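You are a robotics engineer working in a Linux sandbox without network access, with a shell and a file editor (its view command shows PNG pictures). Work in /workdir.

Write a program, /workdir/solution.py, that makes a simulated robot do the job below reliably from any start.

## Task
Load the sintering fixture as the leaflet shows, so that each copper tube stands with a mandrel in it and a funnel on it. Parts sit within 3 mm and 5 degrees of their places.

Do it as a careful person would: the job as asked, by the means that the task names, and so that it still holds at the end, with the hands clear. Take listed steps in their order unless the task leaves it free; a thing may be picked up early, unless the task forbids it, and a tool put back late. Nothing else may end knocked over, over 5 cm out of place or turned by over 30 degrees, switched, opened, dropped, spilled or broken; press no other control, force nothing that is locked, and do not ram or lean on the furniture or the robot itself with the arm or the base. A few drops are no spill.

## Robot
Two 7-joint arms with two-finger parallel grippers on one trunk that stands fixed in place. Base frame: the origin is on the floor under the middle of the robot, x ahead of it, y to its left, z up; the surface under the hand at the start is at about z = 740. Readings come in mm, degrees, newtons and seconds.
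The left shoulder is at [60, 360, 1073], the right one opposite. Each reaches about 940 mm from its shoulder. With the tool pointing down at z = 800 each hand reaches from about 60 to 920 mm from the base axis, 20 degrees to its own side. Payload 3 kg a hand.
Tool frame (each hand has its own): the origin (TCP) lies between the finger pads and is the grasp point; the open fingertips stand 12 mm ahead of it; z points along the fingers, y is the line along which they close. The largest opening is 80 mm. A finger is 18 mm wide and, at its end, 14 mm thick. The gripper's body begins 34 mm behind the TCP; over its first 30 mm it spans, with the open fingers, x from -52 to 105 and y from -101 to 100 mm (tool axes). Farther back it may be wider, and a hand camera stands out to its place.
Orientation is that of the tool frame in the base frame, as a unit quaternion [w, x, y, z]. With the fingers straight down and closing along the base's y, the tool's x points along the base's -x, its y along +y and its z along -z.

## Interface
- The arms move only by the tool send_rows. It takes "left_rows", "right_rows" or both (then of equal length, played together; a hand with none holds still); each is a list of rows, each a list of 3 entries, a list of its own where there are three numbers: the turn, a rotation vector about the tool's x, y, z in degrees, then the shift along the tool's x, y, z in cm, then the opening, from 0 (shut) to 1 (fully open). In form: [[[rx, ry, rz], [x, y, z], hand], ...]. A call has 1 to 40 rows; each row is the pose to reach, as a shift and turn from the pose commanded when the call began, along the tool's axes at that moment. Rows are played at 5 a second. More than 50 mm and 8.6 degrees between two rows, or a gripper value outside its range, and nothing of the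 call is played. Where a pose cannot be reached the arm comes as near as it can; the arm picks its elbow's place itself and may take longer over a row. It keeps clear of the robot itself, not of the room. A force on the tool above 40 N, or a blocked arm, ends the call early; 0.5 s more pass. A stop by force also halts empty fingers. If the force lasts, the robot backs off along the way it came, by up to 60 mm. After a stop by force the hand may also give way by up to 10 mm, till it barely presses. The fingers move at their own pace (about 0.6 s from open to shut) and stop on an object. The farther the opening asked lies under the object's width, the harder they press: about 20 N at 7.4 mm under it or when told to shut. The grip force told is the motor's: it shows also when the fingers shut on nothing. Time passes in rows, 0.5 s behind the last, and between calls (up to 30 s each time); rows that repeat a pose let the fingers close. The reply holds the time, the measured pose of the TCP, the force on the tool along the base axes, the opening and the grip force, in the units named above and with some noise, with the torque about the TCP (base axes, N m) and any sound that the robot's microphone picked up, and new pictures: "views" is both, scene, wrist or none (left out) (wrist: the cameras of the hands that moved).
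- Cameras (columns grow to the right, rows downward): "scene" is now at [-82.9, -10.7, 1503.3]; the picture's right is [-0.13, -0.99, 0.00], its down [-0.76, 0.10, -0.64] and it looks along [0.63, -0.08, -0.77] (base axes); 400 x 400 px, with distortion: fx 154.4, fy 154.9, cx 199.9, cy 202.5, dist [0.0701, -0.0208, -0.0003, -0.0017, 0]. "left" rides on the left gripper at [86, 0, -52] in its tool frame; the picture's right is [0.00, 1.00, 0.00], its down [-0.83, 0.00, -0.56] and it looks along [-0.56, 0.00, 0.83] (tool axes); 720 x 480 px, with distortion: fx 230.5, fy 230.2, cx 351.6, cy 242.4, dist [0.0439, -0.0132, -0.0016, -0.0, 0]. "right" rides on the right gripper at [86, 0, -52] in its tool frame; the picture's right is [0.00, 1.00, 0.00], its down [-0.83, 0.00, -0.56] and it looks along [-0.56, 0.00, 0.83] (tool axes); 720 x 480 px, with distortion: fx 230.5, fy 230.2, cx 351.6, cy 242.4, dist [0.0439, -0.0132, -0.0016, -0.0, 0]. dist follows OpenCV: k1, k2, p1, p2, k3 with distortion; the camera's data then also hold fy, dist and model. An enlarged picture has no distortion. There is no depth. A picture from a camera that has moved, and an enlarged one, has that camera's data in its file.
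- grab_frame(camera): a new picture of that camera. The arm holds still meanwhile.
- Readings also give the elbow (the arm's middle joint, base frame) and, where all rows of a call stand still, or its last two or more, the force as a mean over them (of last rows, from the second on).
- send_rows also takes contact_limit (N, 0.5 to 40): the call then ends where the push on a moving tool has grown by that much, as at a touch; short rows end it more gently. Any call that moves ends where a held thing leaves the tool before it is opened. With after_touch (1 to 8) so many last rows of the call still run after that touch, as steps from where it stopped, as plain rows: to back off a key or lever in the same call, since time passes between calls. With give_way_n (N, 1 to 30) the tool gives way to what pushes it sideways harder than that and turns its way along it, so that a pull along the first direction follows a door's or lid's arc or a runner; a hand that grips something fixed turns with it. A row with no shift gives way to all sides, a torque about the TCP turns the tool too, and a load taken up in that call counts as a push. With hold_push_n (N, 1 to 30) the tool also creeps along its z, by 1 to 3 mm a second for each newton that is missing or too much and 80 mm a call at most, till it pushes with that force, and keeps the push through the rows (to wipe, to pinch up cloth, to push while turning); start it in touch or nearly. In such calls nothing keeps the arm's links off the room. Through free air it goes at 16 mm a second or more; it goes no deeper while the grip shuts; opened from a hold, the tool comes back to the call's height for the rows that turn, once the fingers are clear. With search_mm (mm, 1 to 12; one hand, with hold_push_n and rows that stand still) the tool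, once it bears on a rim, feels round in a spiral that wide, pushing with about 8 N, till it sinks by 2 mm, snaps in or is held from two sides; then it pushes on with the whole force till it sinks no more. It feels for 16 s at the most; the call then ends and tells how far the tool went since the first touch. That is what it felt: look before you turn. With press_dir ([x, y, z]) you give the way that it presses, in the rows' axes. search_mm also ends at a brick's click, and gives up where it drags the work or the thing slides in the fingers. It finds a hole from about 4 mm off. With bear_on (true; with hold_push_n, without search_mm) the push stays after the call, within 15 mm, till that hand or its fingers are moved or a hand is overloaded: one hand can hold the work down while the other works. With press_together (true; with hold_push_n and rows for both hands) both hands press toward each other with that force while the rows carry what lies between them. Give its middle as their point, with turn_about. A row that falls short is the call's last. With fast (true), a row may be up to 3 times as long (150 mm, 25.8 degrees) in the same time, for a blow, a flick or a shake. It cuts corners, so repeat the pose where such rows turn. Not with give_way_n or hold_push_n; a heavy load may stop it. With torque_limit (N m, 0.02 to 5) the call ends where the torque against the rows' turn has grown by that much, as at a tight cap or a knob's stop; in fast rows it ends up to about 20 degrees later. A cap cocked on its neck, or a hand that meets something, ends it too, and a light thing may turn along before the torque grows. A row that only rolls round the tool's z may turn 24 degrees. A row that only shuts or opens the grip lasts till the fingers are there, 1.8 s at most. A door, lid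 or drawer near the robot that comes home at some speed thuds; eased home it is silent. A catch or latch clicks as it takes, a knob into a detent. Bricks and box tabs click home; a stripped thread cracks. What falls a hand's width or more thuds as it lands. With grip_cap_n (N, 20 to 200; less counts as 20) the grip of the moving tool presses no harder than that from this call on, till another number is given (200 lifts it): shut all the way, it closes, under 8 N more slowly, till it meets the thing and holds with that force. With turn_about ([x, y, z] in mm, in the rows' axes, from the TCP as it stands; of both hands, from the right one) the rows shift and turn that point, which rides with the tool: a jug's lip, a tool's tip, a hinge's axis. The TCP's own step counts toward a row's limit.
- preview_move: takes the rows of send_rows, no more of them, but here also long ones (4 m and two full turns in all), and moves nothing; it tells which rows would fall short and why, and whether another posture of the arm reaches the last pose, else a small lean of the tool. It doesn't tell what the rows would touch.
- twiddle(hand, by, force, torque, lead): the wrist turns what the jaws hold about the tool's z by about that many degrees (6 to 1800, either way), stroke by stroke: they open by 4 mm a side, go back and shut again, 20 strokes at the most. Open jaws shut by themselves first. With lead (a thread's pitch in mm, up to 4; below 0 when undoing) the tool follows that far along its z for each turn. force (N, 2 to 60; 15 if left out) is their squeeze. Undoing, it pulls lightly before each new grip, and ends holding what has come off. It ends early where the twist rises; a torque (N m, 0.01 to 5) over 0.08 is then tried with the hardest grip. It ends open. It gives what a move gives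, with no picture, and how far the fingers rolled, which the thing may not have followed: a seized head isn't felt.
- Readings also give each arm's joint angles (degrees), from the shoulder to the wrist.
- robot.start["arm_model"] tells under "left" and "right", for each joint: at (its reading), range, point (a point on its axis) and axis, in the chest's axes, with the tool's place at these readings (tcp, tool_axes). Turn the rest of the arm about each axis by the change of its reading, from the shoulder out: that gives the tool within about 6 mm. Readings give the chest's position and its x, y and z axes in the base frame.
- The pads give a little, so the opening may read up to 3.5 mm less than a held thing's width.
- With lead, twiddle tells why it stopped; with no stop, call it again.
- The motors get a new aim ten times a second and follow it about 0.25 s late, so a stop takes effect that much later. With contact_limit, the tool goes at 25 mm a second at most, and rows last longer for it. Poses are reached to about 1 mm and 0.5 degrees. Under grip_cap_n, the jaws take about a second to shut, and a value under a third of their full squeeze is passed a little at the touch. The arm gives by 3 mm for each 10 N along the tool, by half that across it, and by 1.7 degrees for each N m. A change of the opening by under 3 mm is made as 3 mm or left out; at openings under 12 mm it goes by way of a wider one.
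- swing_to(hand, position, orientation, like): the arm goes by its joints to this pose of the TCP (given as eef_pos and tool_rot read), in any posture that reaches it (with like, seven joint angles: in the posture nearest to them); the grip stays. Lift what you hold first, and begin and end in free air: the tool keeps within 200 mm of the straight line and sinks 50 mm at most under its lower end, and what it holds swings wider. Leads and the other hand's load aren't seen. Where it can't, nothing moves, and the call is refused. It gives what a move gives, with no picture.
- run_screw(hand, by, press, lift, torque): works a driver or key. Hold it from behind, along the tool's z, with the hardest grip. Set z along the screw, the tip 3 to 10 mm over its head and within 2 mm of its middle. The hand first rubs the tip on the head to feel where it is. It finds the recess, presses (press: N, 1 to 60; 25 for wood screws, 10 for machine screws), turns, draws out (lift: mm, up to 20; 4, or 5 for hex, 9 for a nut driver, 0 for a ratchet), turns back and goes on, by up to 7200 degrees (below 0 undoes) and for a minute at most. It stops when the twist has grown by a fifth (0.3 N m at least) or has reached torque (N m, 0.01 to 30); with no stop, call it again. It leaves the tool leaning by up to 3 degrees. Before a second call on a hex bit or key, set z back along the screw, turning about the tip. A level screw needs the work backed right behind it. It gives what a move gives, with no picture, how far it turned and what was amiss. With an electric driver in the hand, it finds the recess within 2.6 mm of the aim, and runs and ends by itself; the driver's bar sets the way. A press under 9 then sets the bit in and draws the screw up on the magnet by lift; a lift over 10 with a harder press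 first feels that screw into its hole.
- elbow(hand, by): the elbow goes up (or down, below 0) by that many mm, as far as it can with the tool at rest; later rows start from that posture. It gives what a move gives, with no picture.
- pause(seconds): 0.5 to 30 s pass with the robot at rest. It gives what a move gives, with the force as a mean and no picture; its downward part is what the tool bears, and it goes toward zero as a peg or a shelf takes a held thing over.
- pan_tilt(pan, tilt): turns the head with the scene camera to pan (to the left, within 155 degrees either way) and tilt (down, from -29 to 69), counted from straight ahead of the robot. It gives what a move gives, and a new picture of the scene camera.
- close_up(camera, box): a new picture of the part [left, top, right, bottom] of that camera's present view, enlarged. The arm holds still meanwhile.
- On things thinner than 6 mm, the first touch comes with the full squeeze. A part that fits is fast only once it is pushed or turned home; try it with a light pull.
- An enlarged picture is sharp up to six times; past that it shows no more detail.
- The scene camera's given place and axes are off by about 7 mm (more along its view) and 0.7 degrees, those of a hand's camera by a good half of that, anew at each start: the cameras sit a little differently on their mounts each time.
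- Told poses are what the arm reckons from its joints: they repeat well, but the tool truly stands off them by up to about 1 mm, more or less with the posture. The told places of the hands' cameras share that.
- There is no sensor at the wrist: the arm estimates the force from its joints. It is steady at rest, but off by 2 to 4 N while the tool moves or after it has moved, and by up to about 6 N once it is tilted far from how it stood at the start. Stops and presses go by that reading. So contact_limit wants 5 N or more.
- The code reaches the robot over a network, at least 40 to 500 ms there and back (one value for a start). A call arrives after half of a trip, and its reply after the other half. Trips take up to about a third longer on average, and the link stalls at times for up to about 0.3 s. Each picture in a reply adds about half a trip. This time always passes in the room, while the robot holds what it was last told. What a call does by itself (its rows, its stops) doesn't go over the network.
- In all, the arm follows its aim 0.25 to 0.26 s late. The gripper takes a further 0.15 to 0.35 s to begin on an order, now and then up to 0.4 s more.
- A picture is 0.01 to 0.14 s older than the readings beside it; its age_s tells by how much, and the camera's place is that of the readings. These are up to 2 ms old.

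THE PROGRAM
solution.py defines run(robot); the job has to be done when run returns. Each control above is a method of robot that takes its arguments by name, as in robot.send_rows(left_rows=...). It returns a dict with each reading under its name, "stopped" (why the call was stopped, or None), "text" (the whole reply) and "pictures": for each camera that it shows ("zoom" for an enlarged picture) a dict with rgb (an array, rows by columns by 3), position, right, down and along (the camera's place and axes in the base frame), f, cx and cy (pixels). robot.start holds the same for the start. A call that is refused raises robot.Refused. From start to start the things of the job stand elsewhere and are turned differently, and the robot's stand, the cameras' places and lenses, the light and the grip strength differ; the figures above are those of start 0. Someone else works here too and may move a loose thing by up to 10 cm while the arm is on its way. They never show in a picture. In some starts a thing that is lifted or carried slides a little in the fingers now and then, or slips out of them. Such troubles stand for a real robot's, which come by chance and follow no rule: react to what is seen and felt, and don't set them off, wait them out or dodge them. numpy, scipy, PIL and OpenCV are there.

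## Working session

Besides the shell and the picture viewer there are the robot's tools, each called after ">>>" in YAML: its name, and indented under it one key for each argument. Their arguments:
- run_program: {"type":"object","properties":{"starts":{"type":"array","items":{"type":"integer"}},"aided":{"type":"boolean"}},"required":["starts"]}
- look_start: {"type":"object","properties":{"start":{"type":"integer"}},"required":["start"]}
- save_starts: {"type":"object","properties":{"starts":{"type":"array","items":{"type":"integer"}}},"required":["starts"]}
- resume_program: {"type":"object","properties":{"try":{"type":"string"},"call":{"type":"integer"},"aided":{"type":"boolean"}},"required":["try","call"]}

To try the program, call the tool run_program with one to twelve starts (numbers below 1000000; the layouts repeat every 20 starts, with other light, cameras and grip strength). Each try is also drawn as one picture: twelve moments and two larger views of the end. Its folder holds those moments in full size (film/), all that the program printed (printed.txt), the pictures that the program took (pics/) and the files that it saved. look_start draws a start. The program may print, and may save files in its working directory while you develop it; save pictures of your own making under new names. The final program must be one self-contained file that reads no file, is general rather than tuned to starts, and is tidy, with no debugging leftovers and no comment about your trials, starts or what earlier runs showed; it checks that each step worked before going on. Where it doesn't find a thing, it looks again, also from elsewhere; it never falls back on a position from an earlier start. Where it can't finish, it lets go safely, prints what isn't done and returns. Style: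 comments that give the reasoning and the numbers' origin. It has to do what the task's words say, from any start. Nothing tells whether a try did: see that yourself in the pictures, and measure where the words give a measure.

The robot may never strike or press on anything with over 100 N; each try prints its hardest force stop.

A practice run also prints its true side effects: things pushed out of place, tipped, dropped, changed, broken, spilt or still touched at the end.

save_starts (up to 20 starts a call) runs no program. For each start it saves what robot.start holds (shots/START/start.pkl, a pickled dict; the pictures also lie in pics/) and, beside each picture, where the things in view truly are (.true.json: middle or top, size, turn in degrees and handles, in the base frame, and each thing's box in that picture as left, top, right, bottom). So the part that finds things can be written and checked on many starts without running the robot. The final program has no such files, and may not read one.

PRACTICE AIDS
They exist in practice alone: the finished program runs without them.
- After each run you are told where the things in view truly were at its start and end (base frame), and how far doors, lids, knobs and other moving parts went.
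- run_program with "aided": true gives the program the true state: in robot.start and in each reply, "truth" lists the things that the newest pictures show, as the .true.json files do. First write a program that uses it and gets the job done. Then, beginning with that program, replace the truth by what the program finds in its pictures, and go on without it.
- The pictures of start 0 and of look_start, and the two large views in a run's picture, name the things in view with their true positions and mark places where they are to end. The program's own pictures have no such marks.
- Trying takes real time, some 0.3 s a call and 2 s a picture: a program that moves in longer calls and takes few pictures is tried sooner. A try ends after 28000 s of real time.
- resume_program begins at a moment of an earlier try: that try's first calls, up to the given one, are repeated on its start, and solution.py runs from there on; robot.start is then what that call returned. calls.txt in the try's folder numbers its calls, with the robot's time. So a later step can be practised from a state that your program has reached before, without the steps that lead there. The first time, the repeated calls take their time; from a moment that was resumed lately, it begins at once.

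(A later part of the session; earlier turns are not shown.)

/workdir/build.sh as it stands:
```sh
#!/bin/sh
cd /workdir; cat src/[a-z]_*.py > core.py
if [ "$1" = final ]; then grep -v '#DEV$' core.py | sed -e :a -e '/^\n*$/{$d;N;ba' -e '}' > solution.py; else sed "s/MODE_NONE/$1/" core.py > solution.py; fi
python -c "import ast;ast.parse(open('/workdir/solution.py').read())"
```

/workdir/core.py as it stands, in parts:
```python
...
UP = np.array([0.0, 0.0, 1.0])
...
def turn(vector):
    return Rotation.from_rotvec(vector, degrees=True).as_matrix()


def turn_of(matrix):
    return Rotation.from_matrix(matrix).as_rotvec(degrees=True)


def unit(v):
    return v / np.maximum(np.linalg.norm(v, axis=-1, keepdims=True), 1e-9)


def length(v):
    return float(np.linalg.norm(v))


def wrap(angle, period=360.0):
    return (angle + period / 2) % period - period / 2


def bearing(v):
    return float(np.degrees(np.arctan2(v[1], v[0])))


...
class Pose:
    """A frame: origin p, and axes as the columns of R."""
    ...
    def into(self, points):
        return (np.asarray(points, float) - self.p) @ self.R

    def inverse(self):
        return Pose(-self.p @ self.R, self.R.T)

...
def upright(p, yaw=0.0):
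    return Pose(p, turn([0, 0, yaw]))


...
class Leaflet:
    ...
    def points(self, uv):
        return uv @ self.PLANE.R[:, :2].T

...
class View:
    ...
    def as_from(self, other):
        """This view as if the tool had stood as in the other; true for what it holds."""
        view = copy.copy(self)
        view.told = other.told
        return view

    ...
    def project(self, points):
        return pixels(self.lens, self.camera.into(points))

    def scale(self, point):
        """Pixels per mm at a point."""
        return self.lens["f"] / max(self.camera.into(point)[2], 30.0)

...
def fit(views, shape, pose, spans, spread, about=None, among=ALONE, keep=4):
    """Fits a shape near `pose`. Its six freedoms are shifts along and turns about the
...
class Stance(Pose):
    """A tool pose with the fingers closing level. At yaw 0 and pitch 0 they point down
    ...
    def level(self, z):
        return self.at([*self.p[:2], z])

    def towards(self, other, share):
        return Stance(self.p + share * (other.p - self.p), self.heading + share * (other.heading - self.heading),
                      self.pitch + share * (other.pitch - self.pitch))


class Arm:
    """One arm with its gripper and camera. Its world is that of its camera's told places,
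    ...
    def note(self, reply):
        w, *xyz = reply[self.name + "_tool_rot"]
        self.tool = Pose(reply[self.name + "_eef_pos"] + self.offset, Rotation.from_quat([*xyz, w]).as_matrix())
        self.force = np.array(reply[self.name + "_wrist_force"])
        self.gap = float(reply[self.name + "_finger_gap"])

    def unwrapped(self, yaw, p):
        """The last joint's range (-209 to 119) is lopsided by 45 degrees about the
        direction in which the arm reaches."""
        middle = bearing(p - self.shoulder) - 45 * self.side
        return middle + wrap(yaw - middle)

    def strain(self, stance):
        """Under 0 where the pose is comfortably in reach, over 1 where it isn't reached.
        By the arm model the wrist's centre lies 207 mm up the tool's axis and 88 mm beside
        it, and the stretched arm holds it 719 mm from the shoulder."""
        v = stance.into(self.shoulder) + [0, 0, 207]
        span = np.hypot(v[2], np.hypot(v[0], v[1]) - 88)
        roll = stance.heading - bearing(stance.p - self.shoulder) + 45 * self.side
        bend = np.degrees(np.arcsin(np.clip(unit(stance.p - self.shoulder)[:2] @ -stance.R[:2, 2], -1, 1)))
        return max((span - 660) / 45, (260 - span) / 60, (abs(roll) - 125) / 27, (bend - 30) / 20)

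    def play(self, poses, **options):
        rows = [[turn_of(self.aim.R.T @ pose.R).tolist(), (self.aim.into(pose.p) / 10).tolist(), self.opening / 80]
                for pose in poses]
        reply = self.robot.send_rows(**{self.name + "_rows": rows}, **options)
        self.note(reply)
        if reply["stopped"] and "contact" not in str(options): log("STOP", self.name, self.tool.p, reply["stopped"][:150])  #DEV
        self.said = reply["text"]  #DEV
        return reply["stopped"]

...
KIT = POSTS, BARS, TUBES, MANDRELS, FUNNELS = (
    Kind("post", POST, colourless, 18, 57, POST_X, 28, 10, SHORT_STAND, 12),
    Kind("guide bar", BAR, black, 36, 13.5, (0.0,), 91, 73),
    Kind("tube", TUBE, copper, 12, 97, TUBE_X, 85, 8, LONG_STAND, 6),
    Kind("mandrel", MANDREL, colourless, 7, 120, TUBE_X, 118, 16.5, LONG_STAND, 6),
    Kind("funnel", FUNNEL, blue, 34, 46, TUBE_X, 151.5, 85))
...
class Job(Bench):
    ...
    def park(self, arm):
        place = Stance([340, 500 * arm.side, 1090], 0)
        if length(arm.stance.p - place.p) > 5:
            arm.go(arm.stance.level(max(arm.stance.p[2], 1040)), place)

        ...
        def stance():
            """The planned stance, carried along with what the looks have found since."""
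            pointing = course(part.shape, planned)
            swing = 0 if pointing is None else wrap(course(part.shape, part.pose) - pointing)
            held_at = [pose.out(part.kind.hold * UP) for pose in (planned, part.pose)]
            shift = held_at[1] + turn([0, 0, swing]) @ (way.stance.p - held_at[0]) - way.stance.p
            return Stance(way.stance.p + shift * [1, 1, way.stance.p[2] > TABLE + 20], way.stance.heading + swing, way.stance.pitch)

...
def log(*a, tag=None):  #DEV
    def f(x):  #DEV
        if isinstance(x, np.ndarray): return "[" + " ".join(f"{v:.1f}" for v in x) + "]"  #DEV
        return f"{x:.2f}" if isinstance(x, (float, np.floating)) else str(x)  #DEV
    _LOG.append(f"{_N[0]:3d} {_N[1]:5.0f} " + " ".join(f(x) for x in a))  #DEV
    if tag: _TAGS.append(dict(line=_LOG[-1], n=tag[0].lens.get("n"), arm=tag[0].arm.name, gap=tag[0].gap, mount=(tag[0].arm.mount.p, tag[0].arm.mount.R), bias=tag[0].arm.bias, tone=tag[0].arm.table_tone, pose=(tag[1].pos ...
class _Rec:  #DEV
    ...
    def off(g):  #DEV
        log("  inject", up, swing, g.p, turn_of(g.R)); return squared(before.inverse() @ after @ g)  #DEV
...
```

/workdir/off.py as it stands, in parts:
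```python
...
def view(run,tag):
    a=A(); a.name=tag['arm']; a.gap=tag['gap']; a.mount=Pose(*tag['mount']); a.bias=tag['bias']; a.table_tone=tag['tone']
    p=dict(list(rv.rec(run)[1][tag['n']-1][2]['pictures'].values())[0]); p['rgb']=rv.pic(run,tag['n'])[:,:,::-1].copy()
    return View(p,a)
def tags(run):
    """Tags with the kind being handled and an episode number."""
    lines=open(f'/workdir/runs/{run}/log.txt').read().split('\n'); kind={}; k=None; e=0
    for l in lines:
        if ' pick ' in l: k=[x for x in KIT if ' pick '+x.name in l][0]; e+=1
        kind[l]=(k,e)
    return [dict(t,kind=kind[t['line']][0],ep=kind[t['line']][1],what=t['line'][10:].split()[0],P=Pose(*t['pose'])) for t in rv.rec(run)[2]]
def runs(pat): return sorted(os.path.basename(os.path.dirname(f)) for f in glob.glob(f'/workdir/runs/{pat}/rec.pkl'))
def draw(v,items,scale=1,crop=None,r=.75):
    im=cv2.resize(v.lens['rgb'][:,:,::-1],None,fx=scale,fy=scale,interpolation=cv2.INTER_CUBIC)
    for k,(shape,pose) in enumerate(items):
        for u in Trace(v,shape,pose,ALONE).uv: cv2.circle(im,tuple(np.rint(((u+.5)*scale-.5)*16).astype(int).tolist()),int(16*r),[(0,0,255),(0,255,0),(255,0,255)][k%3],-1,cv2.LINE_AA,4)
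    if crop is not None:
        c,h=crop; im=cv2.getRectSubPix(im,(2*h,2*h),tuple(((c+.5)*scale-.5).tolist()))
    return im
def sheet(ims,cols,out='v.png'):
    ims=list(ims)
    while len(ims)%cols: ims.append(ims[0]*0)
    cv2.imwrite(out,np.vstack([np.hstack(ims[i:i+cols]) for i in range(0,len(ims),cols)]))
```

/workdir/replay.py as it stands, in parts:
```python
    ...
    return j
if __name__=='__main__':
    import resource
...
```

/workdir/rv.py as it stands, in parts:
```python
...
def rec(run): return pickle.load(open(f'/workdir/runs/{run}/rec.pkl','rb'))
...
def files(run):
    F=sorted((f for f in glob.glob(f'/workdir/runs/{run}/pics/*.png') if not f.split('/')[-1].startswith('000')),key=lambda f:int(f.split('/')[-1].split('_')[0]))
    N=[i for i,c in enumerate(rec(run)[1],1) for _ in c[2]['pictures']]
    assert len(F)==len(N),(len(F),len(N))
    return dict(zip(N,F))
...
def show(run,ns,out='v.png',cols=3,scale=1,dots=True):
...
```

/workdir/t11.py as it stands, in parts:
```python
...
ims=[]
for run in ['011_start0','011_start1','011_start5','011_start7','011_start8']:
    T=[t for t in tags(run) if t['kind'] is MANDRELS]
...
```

```bash
cd /workdir; cat > t15.py <<'E'
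"""Collects in-hand episodes (two views, believed grip, true grip)."""
from off import *
import core,pickle,re
def vecs(l): return [np.array(m.split(),float) for m in re.findall(r'\[(.*?)\]',l)]
def episodes(pat='01[1-9]*'):
    out=[]
    for run in runs(pat):
        if not os.path.exists(f'runs/{run}/log.txt'): continue
        L=open(f'runs/{run}/log.txt').read().split('\n'); T=[t for t in tags(run) if t['what']=='hand']
        for ep in sorted({t['ep'] for t in T}):
            ts=[t for t in T if t['ep']==ep]
            if run<'012':
                if len(ts)<2: continue
                ts=ts[:2]
            else: ts=[dict(ts[0],n=ts[0]['n']-2),ts[0]]
            i=L.index(ts[-1]['line']); 
            j=max(k for k in range(i) if '  grip ' in L[k]); p=vecs(L[j])[0]
            pitch=float([l for l in L[:i] if ' pick ' in l][-1].split(']')[1].split()[1]); up=swing=0; true=p
            if 'inject' in L[j-1]: up,swing=map(float,L[j-1].split()[3:5]); true=vecs(L[j-1])[0]
            if (run,ts[-1]['n']) in(('011_start0',99),('011_start1',82),('011_start8',81)): continue
            out.append(dict(run=run,ts=ts,kind=KIT.index(ts[0]['kind']),p=p,pitch=pitch,line=ts[-1]['line'],up=up,swing=swing,true=true))
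    return out
def load(e):
    V=[view(e['run'],t) for t in e['ts']]; k=KIT[e['kind']]
    g=Pose(e['p'],Stance([0,0,0],0,e['pitch']).R.T); t=Pose(e['true'],Stance([0,0,0],0,e['pitch']+e['swing']).R.T)
    return [w.as_from(V[-1]) for w in V],k,g,t
def cands(V,k,g,swing,keep):
    tool=V[-1].tool; about=upright(tool.p,bearing(tool.R[:,1])-90); got=[]
    class F(core.Fit):
        def __init__(s,*a): super().__init__(*a); got.append(s)
    old=core.Fit; core.Fit=F
    core.fit(V,k.shape,tool@g,(0,)*6,(.7,.6,.7,.3,.6,.3),about)
    core.fit(V,k.shape,tool@g,(1,0,26,0,0,0),(1,1,14,.3,.6,.3),about,keep=4); n=len(got)
    core.fit(V,k.shape,tool@g,(2,0,26,0,swing,0),(1.5,1,14,.3,swing/2,.3),about,keep=keep)
    core.Fit=old; out=[]
    for i,f in enumerate(got):
        rows=[]
        for t in f.traces:
            w=f.pose.out(t.points); u=t.view.project(w+.1*f.pose.R[:,2])-t.uv; px=np.linalg.norm(u,axis=1)*10
            a=abs((unit(u)*t.normals).sum(1)); loc=tool.into(w)
            rows.append(np.c_[t.weights,t.agree,t.offsets,a,px,t.points[:,2],loc,np.full(len(a),t.view.scale(tool.p))])
        G=tool.inverse()@f.pose
        out.append(dict(fam=0 if i==0 else 1 if i<n else 2,rows=rows,pen=f.support-f.merit,sup=f.support,G=(G.p,G.R)))
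    return out
if __name__=='__main__':
    import sys; part=int(sys.argv[1]); R=[]
    for e in [e for e in episodes() if KIT[e['kind']] is not BARS and (KIT[e['kind']] is MANDRELS or e['run']>'012')][part::2]:
        V,k,g,t=load(e); R.append(dict({a:b for a,b in e.items() if a!='ts'},C=cands(V,k,g,8,10),g=(g.p,g.R),t=(t.p,t.R)))
    pickle.dump(R,open(f'/tmp/c{part}.pkl','wb')); print(len(R))
E
export OMP_NUM_THREADS=1 OPENBLAS_NUM_THREADS=1; time (python t15.py 0 & python t15.py 1; wait)
cat > t17.py <<'E'
import pickle,numpy as np
from core import *
np.set_printoptions(precision=1,suppress=True)
R=sum((pickle.load(open(f'/tmp/c{i}.pkl','rb')) for i in(0,1)),[])
def hit(r,s=1.5): return r[:,1]*np.exp(-(r[:,2]/s)**2)
def mean(w,h): return (w*h).sum()/max(w.sum(),1e-9)
def v0(c,k): return c['sup']
def v1(c,k,fl=.05):
    r=np.vstack(c['rows']); return mean(r[:,0]*(r[:,3]**2+fl),hit(r))
def v2(c,k,fl=.1):
    r=np.vstack(c['rows']); return mean(r[:,0]*(r[:,3]+fl),hit(r))
def halves(c,k,fl=.1):
    r=np.vstack(c['rows']); lo=r[:,5]<k.shape.height/2; w=r[:,0]*(r[:,3]+fl); return mean(w*lo,hit(r)),mean(w*~lo,hit(r))
def v3(c,k): return np.mean(halves(c,k))
def v4(c,k): a,b=halves(c,k); return np.sqrt(a*b)
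def v5(c,k):
    r=np.vstack(c['rows']); return mean(r[:,0]*(r[:,3]+.1)*r[:,4],hit(r))
def err(c,e):
    t=Pose(*e['t']); d=t.into(c['G'][0]); return d
def ok(c,e): d=err(c,e); return abs(d[0])<2.6 and abs(d[1])<2.6 and abs(d[2])<3
if __name__=='__main__':
  for f in(v0,v1,v2,v3,v4,v5):
    for k in (POSTS,TUBES,MANDRELS,FUNNELS):
        M=[]
        for e in R:
            if KIT[e['kind']] is not k: continue
            s=[(f(c,k)-c['pen'],ok(c,e)) for c in e['C']]
            M.append(max([a for a,o in s if o]+[-1])-max([a for a,o in s if not o]+[0]))
        print(f.__name__,k.name[:4],len(M),np.round(np.sort(M)[:9]*100).astype(int),round(np.median(M)*100))
E
python t17.py
```

```text
64
65
v0 post 20 [10 13 15 16 16 17 17 19 20] 22
v0 tube 30 [5 6 6 6 7 7 8 8 8] 9
v0 mand 48 [-4 -4 -3 -1 -1  1  2  3  4] 8
v0 funn 31 [-10  11  20  23  25  25  26  26  26] 52
v1 post 20 [11 15 17 20 23 24 25 28 28] 34
v1 tube 30 [ 4  7  8  9  9  9 10 10 11] 13
v1 mand 48 [-15  -9  -8  -3  -3   1   2   2   3] 17
v1 funn 31 [-12  11  24  25  29  29  31  34  39] 67
v2 post 20 [11 15 18 20 21 23 25 26 27] 32
v2 tube 30 [ 6  8 10 10 10 11 11 12 12] 13
v2 mand 48 [-11  -3  -3   1   1   2   3   3   4] 17
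v2 funn 31 [-11  11  25  26  28  28  32  33  36] 65
v3 post 20 [11 13 13 14 18 20 24 27 28] 31
v3 tube 30 [10 15 18 20 21 21 22 22 23] 25
v3 mand 48 [-8 -1 -1  3  4  4  5  5  6] 14
v3 funn 31 [-5 14 18 21 32 33 42 45 45] 70
v4 post 20 [13 13 16 17 21 22 30 31 32] 37
v4 tube 30 [10 16 21 23 23 26 26 26 26] 29
v4 mand 48 [-10  -4  -1   3   4   4   7  10  11] 21
v4 funn 31 [ 0 14 20 28 32 37 45 48 50] 70
v5 post 20 [ 6 12 14 17 18 20 25 28 29] 40
v5 tube 30 [-2  1  1  1  3  3  3  3  4] 6
v5 mand 48 [-20  -9   0   3   3   3   4   4   4] 21
v5 funn 31 [-10  10  22  25  27  30  32  32  41] 64
real	0m59.073s
user	1m50.521s
sys	0m1.419s
```

```bash
cd /workdir; cat > t18.py <<'E'
from t17 import *
import t15,off
f=v4; rows=[]
for e in R:
    k=KIT[e['kind']]; s=[(f(c,k)-c['pen'],ok(c,e),i) for i,c in enumerate(e['C'])]
    g=max([x for x in s if x[1]]+[(-1,1,0)]); b=max([x for x in s if not x[1]]+[(0,0,0)])
    rows.append((g[0]-b[0],e,k,e['C'][g[2]],e['C'][b[2]]))
rows.sort(key=lambda r:r[0]); E={(e['run'],e['line']):e for e in t15.episodes()}; ims=[]
for m,e,k,g,b in rows[:10]:
    print(round(m,2),e['run'],e['line'][:3],k.name,'p',e['pitch'],'inj',e['up'],e['swing'],'good',g['fam'],err(g,e),np.round(halves(g,k),2)*100,round(g['pen'],3),'bad',b['fam'],err(b,e),np.round(halves(b,k),2)*100,round(b['pen'],3))
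    V,k,_,t=t15.load(E[e['run'],e['line']]); v=V[-1]; col=[]
    for z in (4,k.shape.height-6):
        P=v.tool@t; c=v.project(P.out([0,0,z])); s=(10 if z<20 else 7)/v.scale(P.out([0,0,z]))
        col.append(off.draw(v,[(k.shape,v.tool@Pose(*b['G'])),(k.shape,v.tool@Pose(*g['G']))],s,(c,95),r=.9))
        col.append(off.draw(v,[],s,(c,95),r=.9))
    ims.append(np.vstack(col))
off.sheet(ims,10)
E
python t18.py
```

```text
-0.1 012_start12 179 mandrel p 12.0 inj 0 0 good 2 [-0.77 -0.17  0.08] [78. 44.] 0.004 bad 2 [-6.45 -0.22  9.44] [72. 66.] 0.006
-0.04 013_start19 191 mandrel p 12.0 inj 9.09 0.0 good 1 [ 1.34  0.2  -0.84] [85. 42.] 0.006 bad 2 [-5.05  0.03 10.08] [76. 54.] 0.007
-0.01 011_start5 159 mandrel p 0.0 inj 0 0 good 2 [-0.62  0.42 -0.25] [70. 56.] 0.001 bad 2 [-12.72  -0.09   0.26] [76. 56.] 0.013
-0.0 012_start2 277 funnel p -36.0 inj 0 0 good 0 [-0.06  0.04  0.71] [ 0. 13.] 0.003 bad 0 [-0.06  0.04  0.71] [ 0. 13.] 0.003
0.03 011_start1 147 mandrel p 24.0 inj 0 0 good 1 [0.06 0.4  1.11] [86. 43.] 0.002 bad 1 [-2.24  0.43  4.28] [84. 40.] 0.01
0.04 013_start19 232 mandrel p 12.0 inj 15.94 -0.0 good 1 [-0.48 -0.17 -0.18] [58. 52.] 0.007 bad 2 [-9.28 -0.34 15.74] [51. 53.] 0.012
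0.04 013_start17 175 mandrel p 12.0 inj 6.12 -0.41 good 1 [0.52 0.52 0.52] [82. 53.] 0.008 bad 2 [-2.04  0.52  4.88] [80. 47.] 0.006
0.07 011_start7 175 mandrel p 12.0 inj 0 0 good 1 [0.03 0.38 0.14] [88. 53.] 0.001 bad 2 [-2.92  0.45  5.1 ] [85. 45.] 0.002
0.1 013_start19 171 mandrel p 12.0 inj 17.15 0.0 good 2 [ 0.24  0.04 -0.23] [75. 54.] 0.006 bad 2 [-13.33  -0.2   24.12] [57. 54.] 0.017
0.1 012_start15 130 tube p 24.0 inj 0 0 good 1 [-1.48  0.11 -0.27] [63. 86.] 0.005 bad 2 [-5.25  0.26  3.89] [58. 71.] 0.004
```

View /workdir/v.png

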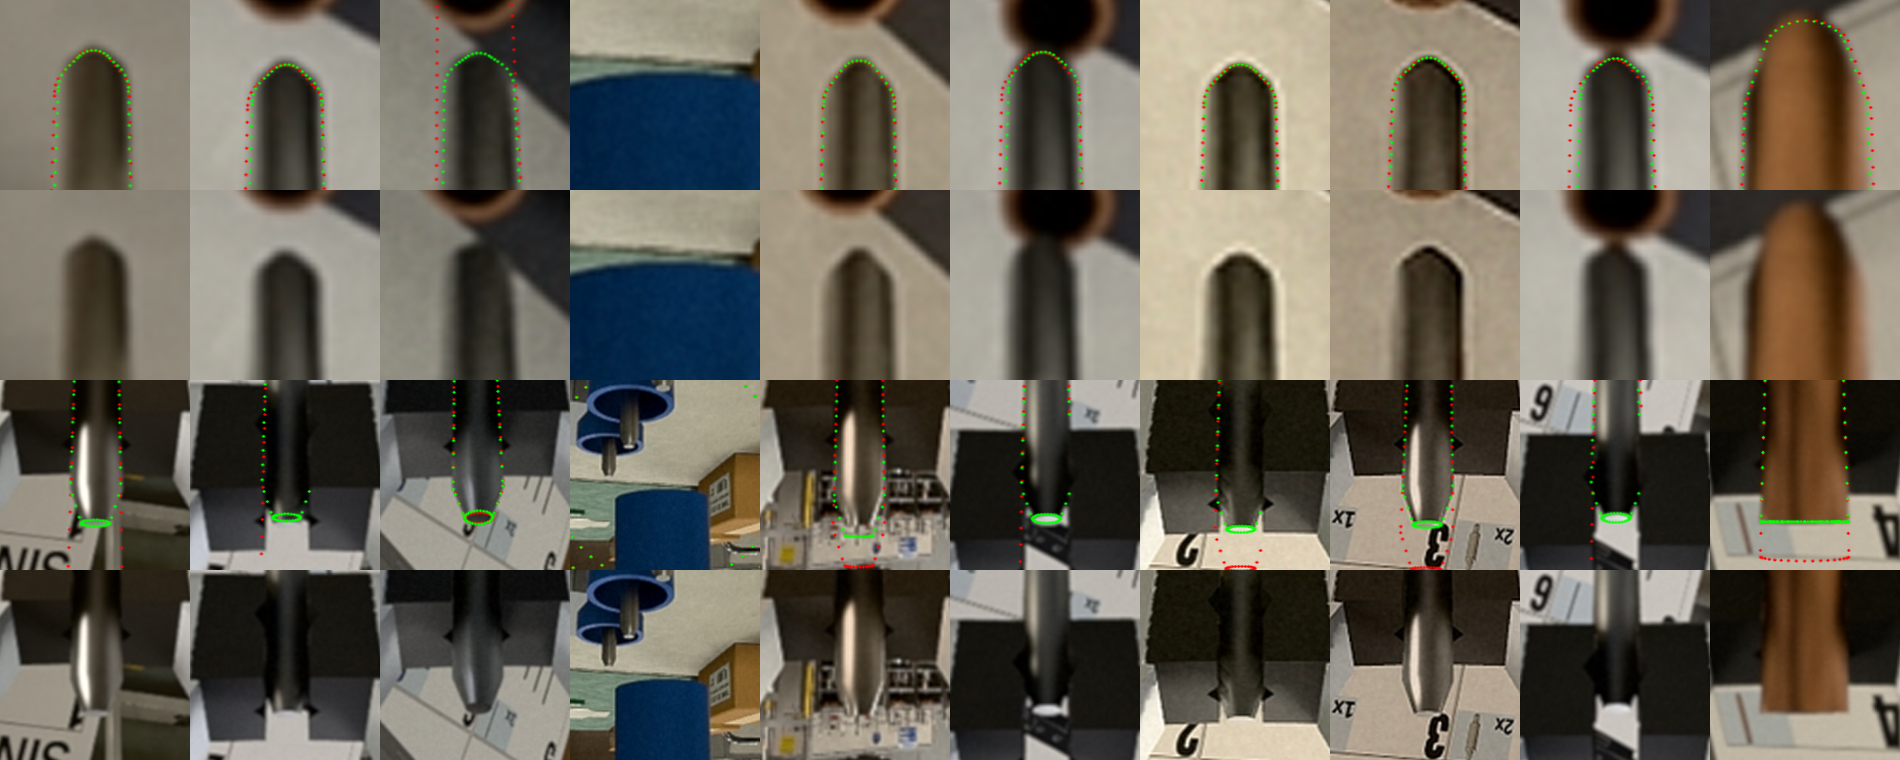

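```bash
cd /workdir; python - <<'E'
def sub(f,a,b):
    s=open(f).read(); assert s.count(a)==1,(f,a,s.count(a)); open(f,'w').write(s.replace(a,b))
s=open('src/d_arm.py').read()
a=s.index('    def strain(self'); b=s.index('    def play(self')
s=s[:a]+'''    def posture(self, stance):
        """With the elbow up: how far the wrist is from the shoulder, and the angles of its
        three joints. By the arm model the upper arm is 327 mm long and the forearm 393, its
        roll axis dips 12 degrees, and the wrist lies 207 mm up the tool's axis and 88 aside."""
        fingers, forearm = stance.R[:, 2], unit(stance.p - self.shoulder)
        for _ in range(4):
            aside = unit(forearm - (forearm @ fingers) * fingers)
            reach = stance.p - 207 * fingers - 88 * aside - self.shoulder
            span, hinge = length(reach), unit(np.cross(UP, reach))
            dip = np.degrees(np.arccos(min((span ** 2 + 393 ** 2 - 327 ** 2) / (2 * 393 * span), 1))) + 12
            forearm = turn(dip * hinge) @ unit(reach)
        bend = np.cross(forearm, fingers)
        roll = stance.heading - bearing(reach)
        roll += wrap(bearing(aside @ stance.R * [-1, -1, 0]) - roll)
        return span, bearing([bend @ hinge, fingers @ hinge]), bearing([forearm @ fingers, length(bend)]), roll

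    def strain(self, stance):
        """Under 0 where the pose is comfortably in reach, over 1 where it isn't reached.
        A straight wrist is avoided: passing through it, the arm winds itself up."""
        span, twist, bend, roll = self.posture(stance)
        return max((span - 660) / 45, (260 - span) / 60, (abs(twist) - 70) / 40, (35 - bend) / 25,
                   (abs(roll + 45 * self.side) - 125) / 27)

'''+s[b:]
open('src/d_arm.py','w').write(s)
E
sh build.sh; cat > t19.py <<'E'
import rv,off
from core import *
class R: pass
rows=[]
for run in off.runs('01[23]*'):
    r=R(); r.start=rv.rec(run)[0]; arms={h:Arm(r,h) for h in('left','right')}
    for name,k,rep in rv.rec(run)[1][::3]:
        if name!='send_rows': continue
        h='left' if 'left_rows' in k else 'right'; a=arms[h]; a.note(rep)
        q=rep[h+'_joint angles']; yaw=a.unwrapped(bearing(a.tool.R[:,1])-90,a.tool.p); loc=turn([0,0,-yaw])@a.tool.R
        s=Stance(a.tool.p,yaw,np.degrees(np.arctan2(loc[0,2],-loc[2,2])))
        if length(turn_of(s.R.T@a.tool.R))<2: rows.append([a.side,*a.posture(s),q[4],q[5],q[6],q[2],a.strain(s)])
A=np.array(rows)
for side in(1,-1):
    B=A[A[:,0]==side]
    for n,i,j in(('twist',2,5),('bend',3,6),('roll',4,7)):
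        print(side,n,np.round(np.corrcoef(B[:,i],B[:,j])[0,1],2),np.percentile(B[:,i]-B[:,j],[1,10,50,90,99]).round(0),np.percentile(B[:,j],[0,1,50,99,100]))
E
python t19.py
cat core.py > /tmp/pv.py; cat >> /tmp/pv.py <<'E'
def run(robot):
    job=Job(robot); rng=np.random.default_rng(1); out=[]
    for arm in job.arms: job.park(arm)
    for i in range(700):
        arm=job.arms[i%2]
        p=np.array([rng.uniform(360,880),rng.uniform(-250,520)*arm.side,rng.uniform(755,960)])
        s=Stance(p,arm.unwrapped(rng.uniform(0,360),p),rng.uniform(-50,60))
        st=max(arm.strain(s),arm.strain(s.level(1000)))
        if st>2: continue
        way=[arm.stance.towards(s.level(1000),k/6) for k in range(1,7)]+[s]
        rows=[[turn_of(arm.aim.R.T@q.R).tolist(),(arm.aim.into(q.p)/10).tolist(),1] for q in way]
        try: t=robot.preview_move(**{arm.name+'_rows':rows})['text']
        except robot.Refused as e: t='REF '+str(e)
        out.append((arm.name,p,s.heading,s.pitch,st,arm.posture(s),arm.posture(s.level(1000)),max(arm.strain(q) for q in way),t))
    pickle.dump(out,open('pv.pkl','wb')); print(len(out),out[0][-1][:300])
E
cp /tmp/pv.py solution.py
```

```text
1 twist -0.18 [-135.  -41.    3.   17.  121.] [-137.2  -126.84   -3.2    78.02  102.3 ]
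1 bend 0.91 [-11.  -4.  -0.   0.  52.] [-33.3  -32.36  46.8   86.56  90.2 ]
1 roll 0.54 [-249.  -10.   -2.   13.   49.] [-160.2  -109.12   -0.1   119.52  119.8 ]
-1 twist 0.13 [-10.  -1.  12.  30.  71.] [-55.   -50.35 -12.55  15.03  21.2 ]
-1 bend 0.98 [-12.  -3.  -1.   0.   6.] [-15.     1.95  43.45  83.91  86.6 ]
-1 roll -0.92 [-197.  -69.    1.  109.  268.] [-139.3  -116.57    1.35   80.8   102.3 ]
```

>>> run_program:
  starts: [0]

```text
start 0: the program ran to its end; ended at 50 s after 507 calls; force stops 0; side effects: none; picture: runs/014_start0/film.png
truly, at the start (base frame, mm): ceramic post middle [459.0, 247.0, 792.0], turned -61.0 degrees; ceramic post middle [481.0, 209.0, 792.0], turned -61.0 degrees; guide bar middle [446.0, 21.0, 746.0], turned -93.0 degrees; swaged tube middle [581.0, 294.0, 801.0], turned -90.0 degrees; swaged tube middle [582.0, 250.0, 801.0], turned -90.0 degrees; swaged tube middle [582.0, 206.0, 801.0], turned -90.0 degrees; steel mandrel middle [487.0, -218.0, 813.0], turned -83.0 degrees; steel mandrel middle [493.0, -261.0, 813.0], turned -83.0 degrees; steel mandrel middle [498.0, -305.0, 813.0], turned -83.0 degrees; powder funnel middle [385.0, -179.0, 765.0], turned 0.0 degrees; powder funnel middle [551.0, -445.0, 765.0], turned 131.0 degrees; powder funnel middle [383.0, -349.0, 765.0], turned 141.0 degrees; mandrel stand middle [493.0, -261.0, 755.0], turned -83.0 degrees; tube stand middle [582.0, 250.0, 755.0], turned -90.0 degrees; post stand middle [470.0, 228.0, 755.0], turned -61.0 degrees; sintering leaflet middle [817.0, -32.0, 873.0], turned -108.0 degrees
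truly, at the end (base frame, mm): ceramic post middle [459.0, 247.0, 792.0], turned -61.0 degrees; ceramic post middle [481.0, 209.0, 792.0], turned -61.0 degrees; guide bar middle [446.0, 21.0, 746.0], turned -93.0 degrees; swaged tube middle [581.0, 294.0, 801.0], turned -90.0 degrees; swaged tube middle [582.0, 250.0, 801.0], turned -90.0 degrees; swaged tube middle [582.0, 206.0, 801.0], turned -90.0 degrees; steel mandrel middle [487.0, -218.0, 813.0], turned -83.0 degrees; steel mandrel middle [493.0, -261.0, 813.0], turned -83.0 degrees; steel mandrel middle [498.0, -305.0, 813.0], turned -83.0 degrees; powder funnel middle [385.0, -179.0, 765.0], turned 0.0 degrees; powder funnel middle [551.0, -445.0, 765.0], turned 131.0 degrees; powder funnel middle [383.0, -349.0, 765.0], turned 141.0 degrees; mandrel stand middle [493.0, -261.0, 755.0], turned -83.0 degrees
505 every row is in reach
```

```bash
cd /workdir; sh build.sh; python - <<'E'
import pickle,numpy as np,re
np.set_printoptions(precision=0,suppress=True)
O=pickle.load(open('runs/014_start0/pv.pkl','rb'))
ok=np.array([o[-1].startswith('every') for o in O]); st=np.array([o[4] for o in O])
for a,b in((-9,-.3),(-.3,0),(0,.3),(.3,.6),(.6,.9),(.9,1.2),(1.2,1.6),(1.6,2)):
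    m=(st>=a)&(st<b); print(a,b,m.sum(),ok[m].mean().round(2))
n=0
for o in sorted(O,key=lambda o:o[4]):
    if o[4]<.95 and not o[-1].startswith('every') and n<22: n+=1; print(o[0][0],o[1],round(o[2]),round(o[3]),round(o[4],2),np.array(o[5]),np.array(o[6]),round(o[7],1),re.sub(r'\(1 is at the shoulder\)| degrees|short by ','',o[-1])[:110].replace('\n',' '))
print('ok though strained')
for o in [o for o in sorted(O,key=lambda o:o[4]) if o[4]>.95 and o[-1].startswith('every')][::5][:16]: print(o[0][0],o[1],round(o[2]),round(o[3]),round(o[4],2),np.array(o[5]),np.array(o[6]))
E
```

```text
-9 -0.3 101 1.0
-0.3 0 50 0.94
0 0.3 73 0.88
0.3 0.6 71 0.82
0.6 0.9 69 0.81
0.9 1.2 46 0.74
1.2 1.6 50 0.6
1.6 2 45 0.49
r [366.  92. 878.] 208 41 -0.27 [599.  15.  88. 163.] [614.  15. 101. 160.] 0.0 right hand would fall short: row 6, 7 (row 6: joint 2, 7 at its end ; 13.0 mm and 35.0; another posture of the
l [388. -98. 768.] -196 53 -0.16 [ 653.  -24.   94. -159.] [ 649.  -25.  112. -152.] 0.1 left hand would fall short: row 6, 7 (row 6: joint 2, 7 at its end ; 15.0 mm and 46.0; another posture of the 
r [417. -93. 778.] 196 19 -0.05 [432.  10.  40. 169.] [451.   6.  70. 164.] -0.0 right hand would fall short: row 6, 7 (row 6: joint 2, 7 at its end ; 6.0 mm and 25.0; another posture of the 
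r [ 578. -260.  768.] 181 53 0.18 [647.   6.  97. 175.] [649.   6. 118. 173.] 0.2 right hand would fall short: row 6, 7 (row 6: joint 2, 7 at its end ; 3.0 mm and 12.0; another posture of the 
r [ 440. -192.  943.] 196 59 0.22 [549.   5. 106. 176.] [557.   5. 113. 175.] 0.2 right hand would fall short: row 7 (row 7: joint 2, 7 at its end ; 11.0 mm and 0.0; another posture of the arm
l [651.  37. 894.] -205 7 0.24 [ 611.   -1.   59. -176.] [ 626.   -0.   71. -176.] 0.2 left hand would fall short: row 6, 7 (row 6: joint 7 at its end ; 9.0 mm and 30.0; another posture of the arm 
l [530. 135. 791.] -187 5 0.24 [ 454.   -3.   29. -164.] [ 470.   -2.   56. -163.] 0.2 left hand would fall short: row 6, 7 (row 6: joint 2, 7 at its end ; 7.0 mm and 30.0; another posture of the a
l [438. 121. 938.] -208 15 0.25 [ 424.   -1.   58. -177.] [ 441.   -1.   67. -177.] 0.2 left hand would fall short: row 6, 7 (row 6: joint 2, 7 at its end ; 4.0 mm and 10.0; another posture of the a
r [491.  85. 946.] 223 -1 0.26 [533.  -0.  48. 177.] [544.  -0.  54. 177.] 0.3 right hand would fall short: row 5, 6, 7 (row 5: joint 2, 7 at its end ; 16.0 mm and 45.0; another posture of 
r [457. 180. 770.] 229 19 0.26 [659.   1.  69. 177.] [672.   1.  91. 176.] 0.3 right hand would fall short: row 5, 6, 7 (row 5: joint 2, 7 at its end ; 19.0 mm and 49.0; another posture of 
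l [564. 195. 772.] -194 11 0.28 [ 490.   -1.   38. -177.] [ 505.   -1.   66. -177.] 0.3 left hand would fall short: row 6, 7 (row 6: joint 2, 7 at its end ; 4.0 mm and 15.0; another posture of the a
l [471. -27. 868.] -220 22 0.28 [ 562.   -1.   68. -178.] [ 582.   -1.   83. -177.] 0.3 left hand would fall short: row 5, 6, 7 (row 5: joint 2, 7 at its end ; 12.0 mm and 40.0; another posture of t
r [ 398. -313.  767.] 183 19 0.31 [333.   3.  30. 178.] [357.   1.  70. 177.] 0.3 right hand would fall short: row 6, 7 (row 6: joint 2, 7 at its end ; 3.0 mm and 3.0; another posture of the a
r [ 428. -102.  957.] 214 13 0.35 [425.   0.  59. 179.] [438.   0.  65. 179.] 0.3 right hand would fall short: row 6, 7 (row 6: joint 2, 7 at its end ; 2.0 mm and 7.0; another posture of the a
r [752. -10. 820.] 180 -7 0.36 [667.  -5.  47. 150.] [676.  -4.  64. 151.] 0.4 right hand would fall short: row 6, 7 (row 6: joint 7 at its end ; 19.0 mm and 59.0; another posture of the ar
r [445. 205. 922.] 204 -23 0.36 [539. -28.  26. 124.] [544. -23.  34. 130.] 0.4 right hand would fall short: row 6, 7 (row 6: joint 7 at its end ; 18.0 mm and 49.0; another posture of the ar
l [474. 212. 864.] -200 14 0.37 [ 404.    0.   45. -180.] [ 430.    0.   66. -180.] 0.4 left hand would fall short: row 6, 7 (row 6: joint 2, 7 at its end ; 2.0 mm and 6.0; another posture of the ar
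l [586. 103. 958.] -207 22 0.4 [ 593.    0.   80. -181.] [ 603.    0.   85. -181.] 0.4 left hand would fall short: row 6, 7 (row 6: joint 2, 7 at its end ; 5.0 mm and 17.0; another posture of the a
l [504. 174. 869.] -180 -3 0.4 [ 383.    3.   25. -155.] [ 404.    2.   45. -156.] 0.4 left hand would fall short: row 6, 7 (row 6: joint 2, 7 at its end ; 8.0 mm and 31.0; another posture of the a
r [490. 184. 807.] 214 -13 0.45 [569. -10.  24. 154.] [573.  -6.  43. 158.] 0.5 right hand would fall short: row 6, 7 (row 6: joint 7 at its end ; 14.0 mm and 39.0; another posture of the ar
r [442.  96. 814.] 219 42 0.45 [668.   6.  96. 173.] [680.   6. 114. 171.] 0.5 right hand would fall short: row 5, 6, 7 (row 5: joint 2, 7 at its end ; 15.0 mm and 43.0; another posture of 
r [425. -40. 879.] 224 1 0.47 [400.  -0.  32. 183.] [422.  -0.  50. 183.] 0.5 right hand would fall short: row 5, 6, 7 (row 5: joint 2, 7 at its end ; 9.0 mm and 33.0; another posture of t
ok though strained
r [ 826. -362.  916.] -80 -16 0.95 [692.  17.  72. -71.] [703.  16.  82. -73.]
r [ 527. -465.  944.] -13 27 0.98 [387.  31.  11. -83.] [315.  -0.  10.  -2.]
l [728. 348. 772.] -54 -47 1.01 [706.  30.  95. -36.] [704.  32. 111. -45.]
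l [535. 286. 840.] 4 11 1.05 [361.  13.   9.  26.] [373.   4.  35.  16.]
l [ 712. -151.  798.] -39 11 1.12 [707.  -0.  50.  -1.] [710.  -0.  67.  -1.]
l [689. 381. 946.] 58 40 1.16 [505.  62.  40. 111.] [505.  57.  43. 104.]
r [ 476. -110.  755.] 247 45 1.22 [558. -21.  74. 195.] [559. -19.  98. 203.]
r [561. 235. 772.] 78 -4 1.27 [709.  -2.  66.  27.] [717.  -2.  89.  27.]
r [600.  84. 843.] -31 38 1.36 [ 598.  -54.   48. -117.] [ 596.  -46.   58. -104.]
l [548. -27. 929.] 95 -17 1.41 [502. -23.  33. 114.] [511. -19.  41. 118.]
r [780.  69. 929.] -104 -28 1.46 [ 691.   28.   49. -116.] [ 696.   25.   55. -119.]
l [452. 233. 795.] 88 4 1.48 [339.  16.  16. 120.] [356.   5.  50. 111.]
r [563.  15. 762.] -20 33 1.68 [ 541.  -70.   30. -125.] [508. -45.  42. -94.]
l [665. 397. 904.] 131 -1 1.76 [518.  -1.  43. 127.] [534.  -1.  54. 127.]
l [605. 319. 926.] 89 35 1.82 [492.  41.  59. 129.] [501.  37.  66. 123.]
r [561. 121. 770.] -46 46 1.89 [ 648.  -51.   65. -131.] [ 637.  -46.   78. -118.]
```

```bash
cd /workdir; python - <<'E'
import pickle,numpy as np,re
np.set_printoptions(precision=0,suppress=True)
O=[o for o in pickle.load(open('runs/014_start0/pv.pkl','rb')) if abs(o[2])<172]
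ok=np.array([o[-1].startswith('every') for o in O]); st=np.array([o[4] for o in O])
for a,b in((-9,-.3),(-.3,0),(0,.3),(.3,.6),(.6,.9),(.9,1.2),(1.2,1.6),(1.6,2)):
    m=(st>=a)&(st<b); print(a,b,m.sum(),ok[m].mean().round(2))
n=0
for o in sorted(O,key=lambda o:o[4]):
    if not o[-1].startswith('every') and n<16: n+=1; print(o[0][0],o[1],round(o[2]),round(o[3]),round(o[4],2),np.array(o[5]),np.array(o[6]),round(o[7],1),re.sub(r'.*fall short: |\(1 is at the shoulder\)| degrees|short by ','',o[-1])[:70].replace('\n',' '))
E
grep -v "stand?\|still?\| cal \|DRIFT\| seat \|  stand " runs/012_start2/log.txt | cut -c1-130 | awk '$1>212' | head -40
```

```text
-9 -0.3 101 1.0
-0.3 0 46 1.0
0 0.3 61 1.0
0.3 0.6 54 1.0
0.6 0.9 47 1.0
0.9 1.2 32 0.97
1.2 1.6 36 0.72
1.6 2 39 0.51
r [ 391. -318.  860.] 24 30 1.16 [305. 110.   8. 172.] [190.  13.  18.  52.] 1.2 row 7 (row 7: joint 4 at its end ; 133.0 mm and 0.0; another posture o
r [ 362. -258.  789.] 57 50 1.39 [258. 125.  48. 177.] [177.  74.  35. 107.] 1.6 row 4, 5, 6, 7 (row 4: joint 2, 4 at its end ; 11.0 mm and 3.0; anothe
l [825. 153. 878.] -116 8 1.4 [ 711.   -8.   73. -106.] [ 723.   -8.   91. -103.] 1.4 row 6 (row 6: the arm is stretched; 4.0 mm and 1.0; another posture of
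l [771. 464. 788.] -41 -31 1.41 [715.  21.  90. -39.] [724.  22. 111. -47.] 1.4 row 6 (row 6: the arm is stretched; 4.0 mm and 0.0; another posture of
l [788.  68. 838.] -108 -43 1.45 [724.  42.  87. -69.] [725.  42.  96. -76.] 1.5 row 6, 7 (row 6: the arm is stretched; 11.0 mm and 2.0; no clear postu
l [ 483. -223.  913.] -18 -25 1.46 [713. -13.  97.  31.] [726. -14. 111.  34.] 1.5 row 6 (row 6: the arm is stretched; 7.0 mm and 0.0; another posture of
r [ 786. -476.  954.] 118 28 1.49 [720.  21. 103. 132.] [727.  21. 108. 130.] 1.5 row 6 (row 6: the arm is stretched; 6.0 mm and 1.0; another posture of
l [ 793. -210.  925.] -67 52 1.53 [729. -45.  35. -60.] [726. -41.  40. -55.] 1.5 row 6, 7 (row 6: the arm is stretched; 7.0 mm and 1.0; no clear postur
l [876.  18. 869.] -160 -32 1.54 [ 728.   28.   54. -121.] [ 729.   26.   63. -125.] 1.5 row 6, 7 (row 6: the arm is stretched; 17.0 mm and 4.0; no clear postu
l [832. 331. 791.] -64 -17 1.54 [720.  15.  81. -55.] [729.  14.  98. -59.] 1.5 row 6 (row 6: the arm is stretched; 12.0 mm and 1.0; another posture o
l [741. 331. 920.] -129 55 1.56 [ 725.  -39.  119. -131.] [ 730.  -41.  124. -127.] 1.6 row 6, 7 (row 6: the arm is stretched; 8.0 mm and 2.0; no clear postur
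l [853. 491. 887.] 100 28 1.61 [723.  28.  83. 102.] [732.  28.  91.  98.] 1.6 row 6, 7 (row 6: the arm is stretched; 10.0 mm and 2.0; no clear postu
l [ 610. -194.  853.] 16 -15 1.64 [721. -13.  86.  56.] [734. -13.  97.  59.] 1.6 row 6, 7 (row 6: the arm is stretched; 18.0 mm and 1.0; no clear postu
r [ 861. -404.  899.] -89 -19 1.64 [723.  19.  84. -78.] [734.  18.  91. -81.] 1.6 row 6, 7 (row 6: the arm is stretched; 19.0 mm and 3.0; no clear postu
l [836.  34. 871.] 53 49 1.64 [734.  50.  76.  99.] [733.  49.  82.  92.] 1.6 row 6, 7 (row 6: the arm is stretched; 13.0 mm and 1.0; no clear postu
r [673. 187. 875.] 17 3 1.64 [722.  -2.  75. -26.] [734.  -1.  85. -25.] 1.6 row 6, 7 (row 6: the arm is stretched; 17.0 mm and 0.0; no clear postu
214   372   sight [-0.1 -0.6 -0.2] 0.00 0.83 0.83
217   376   steady [-0.2 -0.2 0.8] 0.00 0.71
218   378   grip 32.80 [0.3 -0.0 45.3] [0.4 -0.8 0.3]
219   379 STOP right [466.1 18.5 830.7] stopped in row 5 (right hand): the held thing left the tool; the commanded pose is now the
219   379 SLIPPED [466.1 18.5 830.7] [-0.4 -0.7 44.9] 22.90 []
227   389   loose? funnel [439.4 -2.2 765.0] 0.00 None 0.19 0.19
227   389   loose? funnel [436.1 -288.3 764.9] 0.00 None 0.47 0.14
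227   389   loose? funnel [460.8 4.7 765.0] 0.00 None 0.15 0.15
227   389   loose? funnel [452.5 -3.7 753.8] 84.29 -0.93 0.34 0.34
227   389   loose? funnel [451.1 1.4 754.6] 84.69 20.11 0.30 0.30
227   389   loose? funnel [442.0 -12.0 753.0] 82.18 85.80 0.28 0.25
227   389   loose? funnel [432.9 2.9 754.9] 82.17 121.16 0.18 0.17
227   389   loose? funnel [453.5 0.2 752.6] 85.72 -173.85 0.57 0.57
227   389   loose? funnel [453.3 1.5 752.5] 85.64 -172.13 0.57 0.57
227   389   loose? funnel [441.7 8.8 753.6] 83.33 -75.63 0.23 0.21
227   389   loose? funnel [436.7 -4.5 754.9] 84.79 -62.30 0.23 0.22
227   389   loose? funnel [467.8 3.6 754.6] 82.94 8.03 0.18 0.18
227   389   loose? funnel [457.4 1.1 755.5] 83.42 15.29 0.22 0.22
227   389   loose? funnel [471.6 -8.4 754.6] 83.40 110.91 0.12 0.10
227   389   loose? funnel [466.3 6.9 755.1] 82.40 117.37 0.18 0.15
227   389   loose? funnel [459.6 -0.3 755.5] 80.86 -172.29 0.22 0.22
227   389   loose? funnel [476.0 6.7 754.9] 84.48 -141.71 0.16 0.14
227   389   loose? funnel [470.4 7.7 754.7] 83.19 -107.47 0.17 0.15
227   389   loose? funnel [466.4 7.3 754.8] 80.17 -60.97 0.17 0.14
227   389   loose? funnel [418.3 -277.2 755.1] 82.49 16.18 0.30 0.18
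227   389   loose? funnel [415.0 -268.7 754.9] 83.34 17.92 0.32 0.16
227   389   loose? funnel [436.2 -262.9 754.8] 84.41 104.16 0.27 0.15
227   389   loose? funnel [433.8 -265.8 754.8] 83.11 109.91 0.30 0.20
227   389   loose? funnel [415.9 -278.5 754.7] 82.58 168.35 0.28 0.12
227   389   loose? funnel [414.1 -274.1 754.9] 82.97 -152.84 0.26 0.12
227   389   loose? funnel [433.0 -261.7 755.0] 83.51 -84.93 0.38 0.25
227   389   loose? funnel [419.6 -260.2 754.8] 82.76 -71.24 0.22 0.11
227   389   loose? funnel [703.1 -429.9 754.9] 82.74 -29.54 0.24 0.24
227   389   loose? funnel [723.8 -431.2 755.4] 83.09 46.36 0.25 0.12
227   389   loose? funnel [714.5 -431.0 755.1] 83.30 96.22 0.32 0.26
227   389   loose? funnel [708.2 -436.4 755.1] 82.83 142.54 0.19 0.19
227   389   loose? funnel [698.0 -420.6 754.7] 82.66 -150.19 0.22 0.16
227   389   loose? funnel [712.8 -424.8 755.0] 82.34 -89.80 0.35 0.26
227   389   loose? funnel [710.4 -428.5 755.0] 82.73 -74.50 0.39 0.36
227   389   loose? funnel [707.6 -434.6 755.1] 83.13 -45.46 0.33 0.33
```

```bash
cd /workdir; cat > lg.sh <<'E'
#!/bin/sh
# lg.sh run from to
grep -v "stand?\|loose?\|still?\| cal \|DRIFT\| seat \|  stand \|tube top\|  last" runs/$1/log.txt | awk -v a=${2:-0} -v b=${3:-9999} '$1>=a && $1<=b' | awk '{$2=""; print}' | cut -c1-120
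E
sh lg.sh 012_start2 227 | grep -v "sight\|steady" | tail -16; python -c "
import rv; rv.show('012_start2',[268,271,275,277][:0]+[n for n in sorted(rv.files('012_start2')) if 266<n<283][-6:],cols=3,scale=.75)"
```

```text
236  put -48.00 0.30 45.00 -0.21
240  hand [0.2 0.3 -0.2] 0.72 [0.2 0.3 -0.2] 0.72
242  down 0.47 [-0.6 0.3 0.5] [0.1 -0.5 -0.1]
245  check [-1.5 0.0 0.7] 0.40 0.74 0.74
245  pick funnel right 0.38 [719.4 -445.5 785.9] -0.00 0.00 48
253  grip 33.00 [0.4 -0.0 45.2] [0.6 -0.7 0.6]
254  put 0.00 0.42 60.00 -0.11
258  hand [0.5 0.4 -0.0] 0.69 [0.5 0.4 -0.0] 0.69
260  down 0.88 [-0.2 -0.5 0.9] [1.9 -1.0 0.3]
263  check [-0.3 -0.0 0.4] 0.39 0.72 0.72
263  pick funnel left 4.36 [432.5 -1.4 756.2] -172.13 -36.00 48
272  grip 33.20 [34.8 -0.0 29.9] [1.0 3.4 -0.4]
273  put 48.00 2.35 -75.00 47.39
277  hand [1.1 0.0 0.0] 0.76 [1.4 -0.0 0.1] 0.77
279  down 1.41 [-0.2 -0.5 1.4] [-1.0 0.0 1.7]
282  check [-0.3 0.2 1.0] 0.27 0.73 0.73
```

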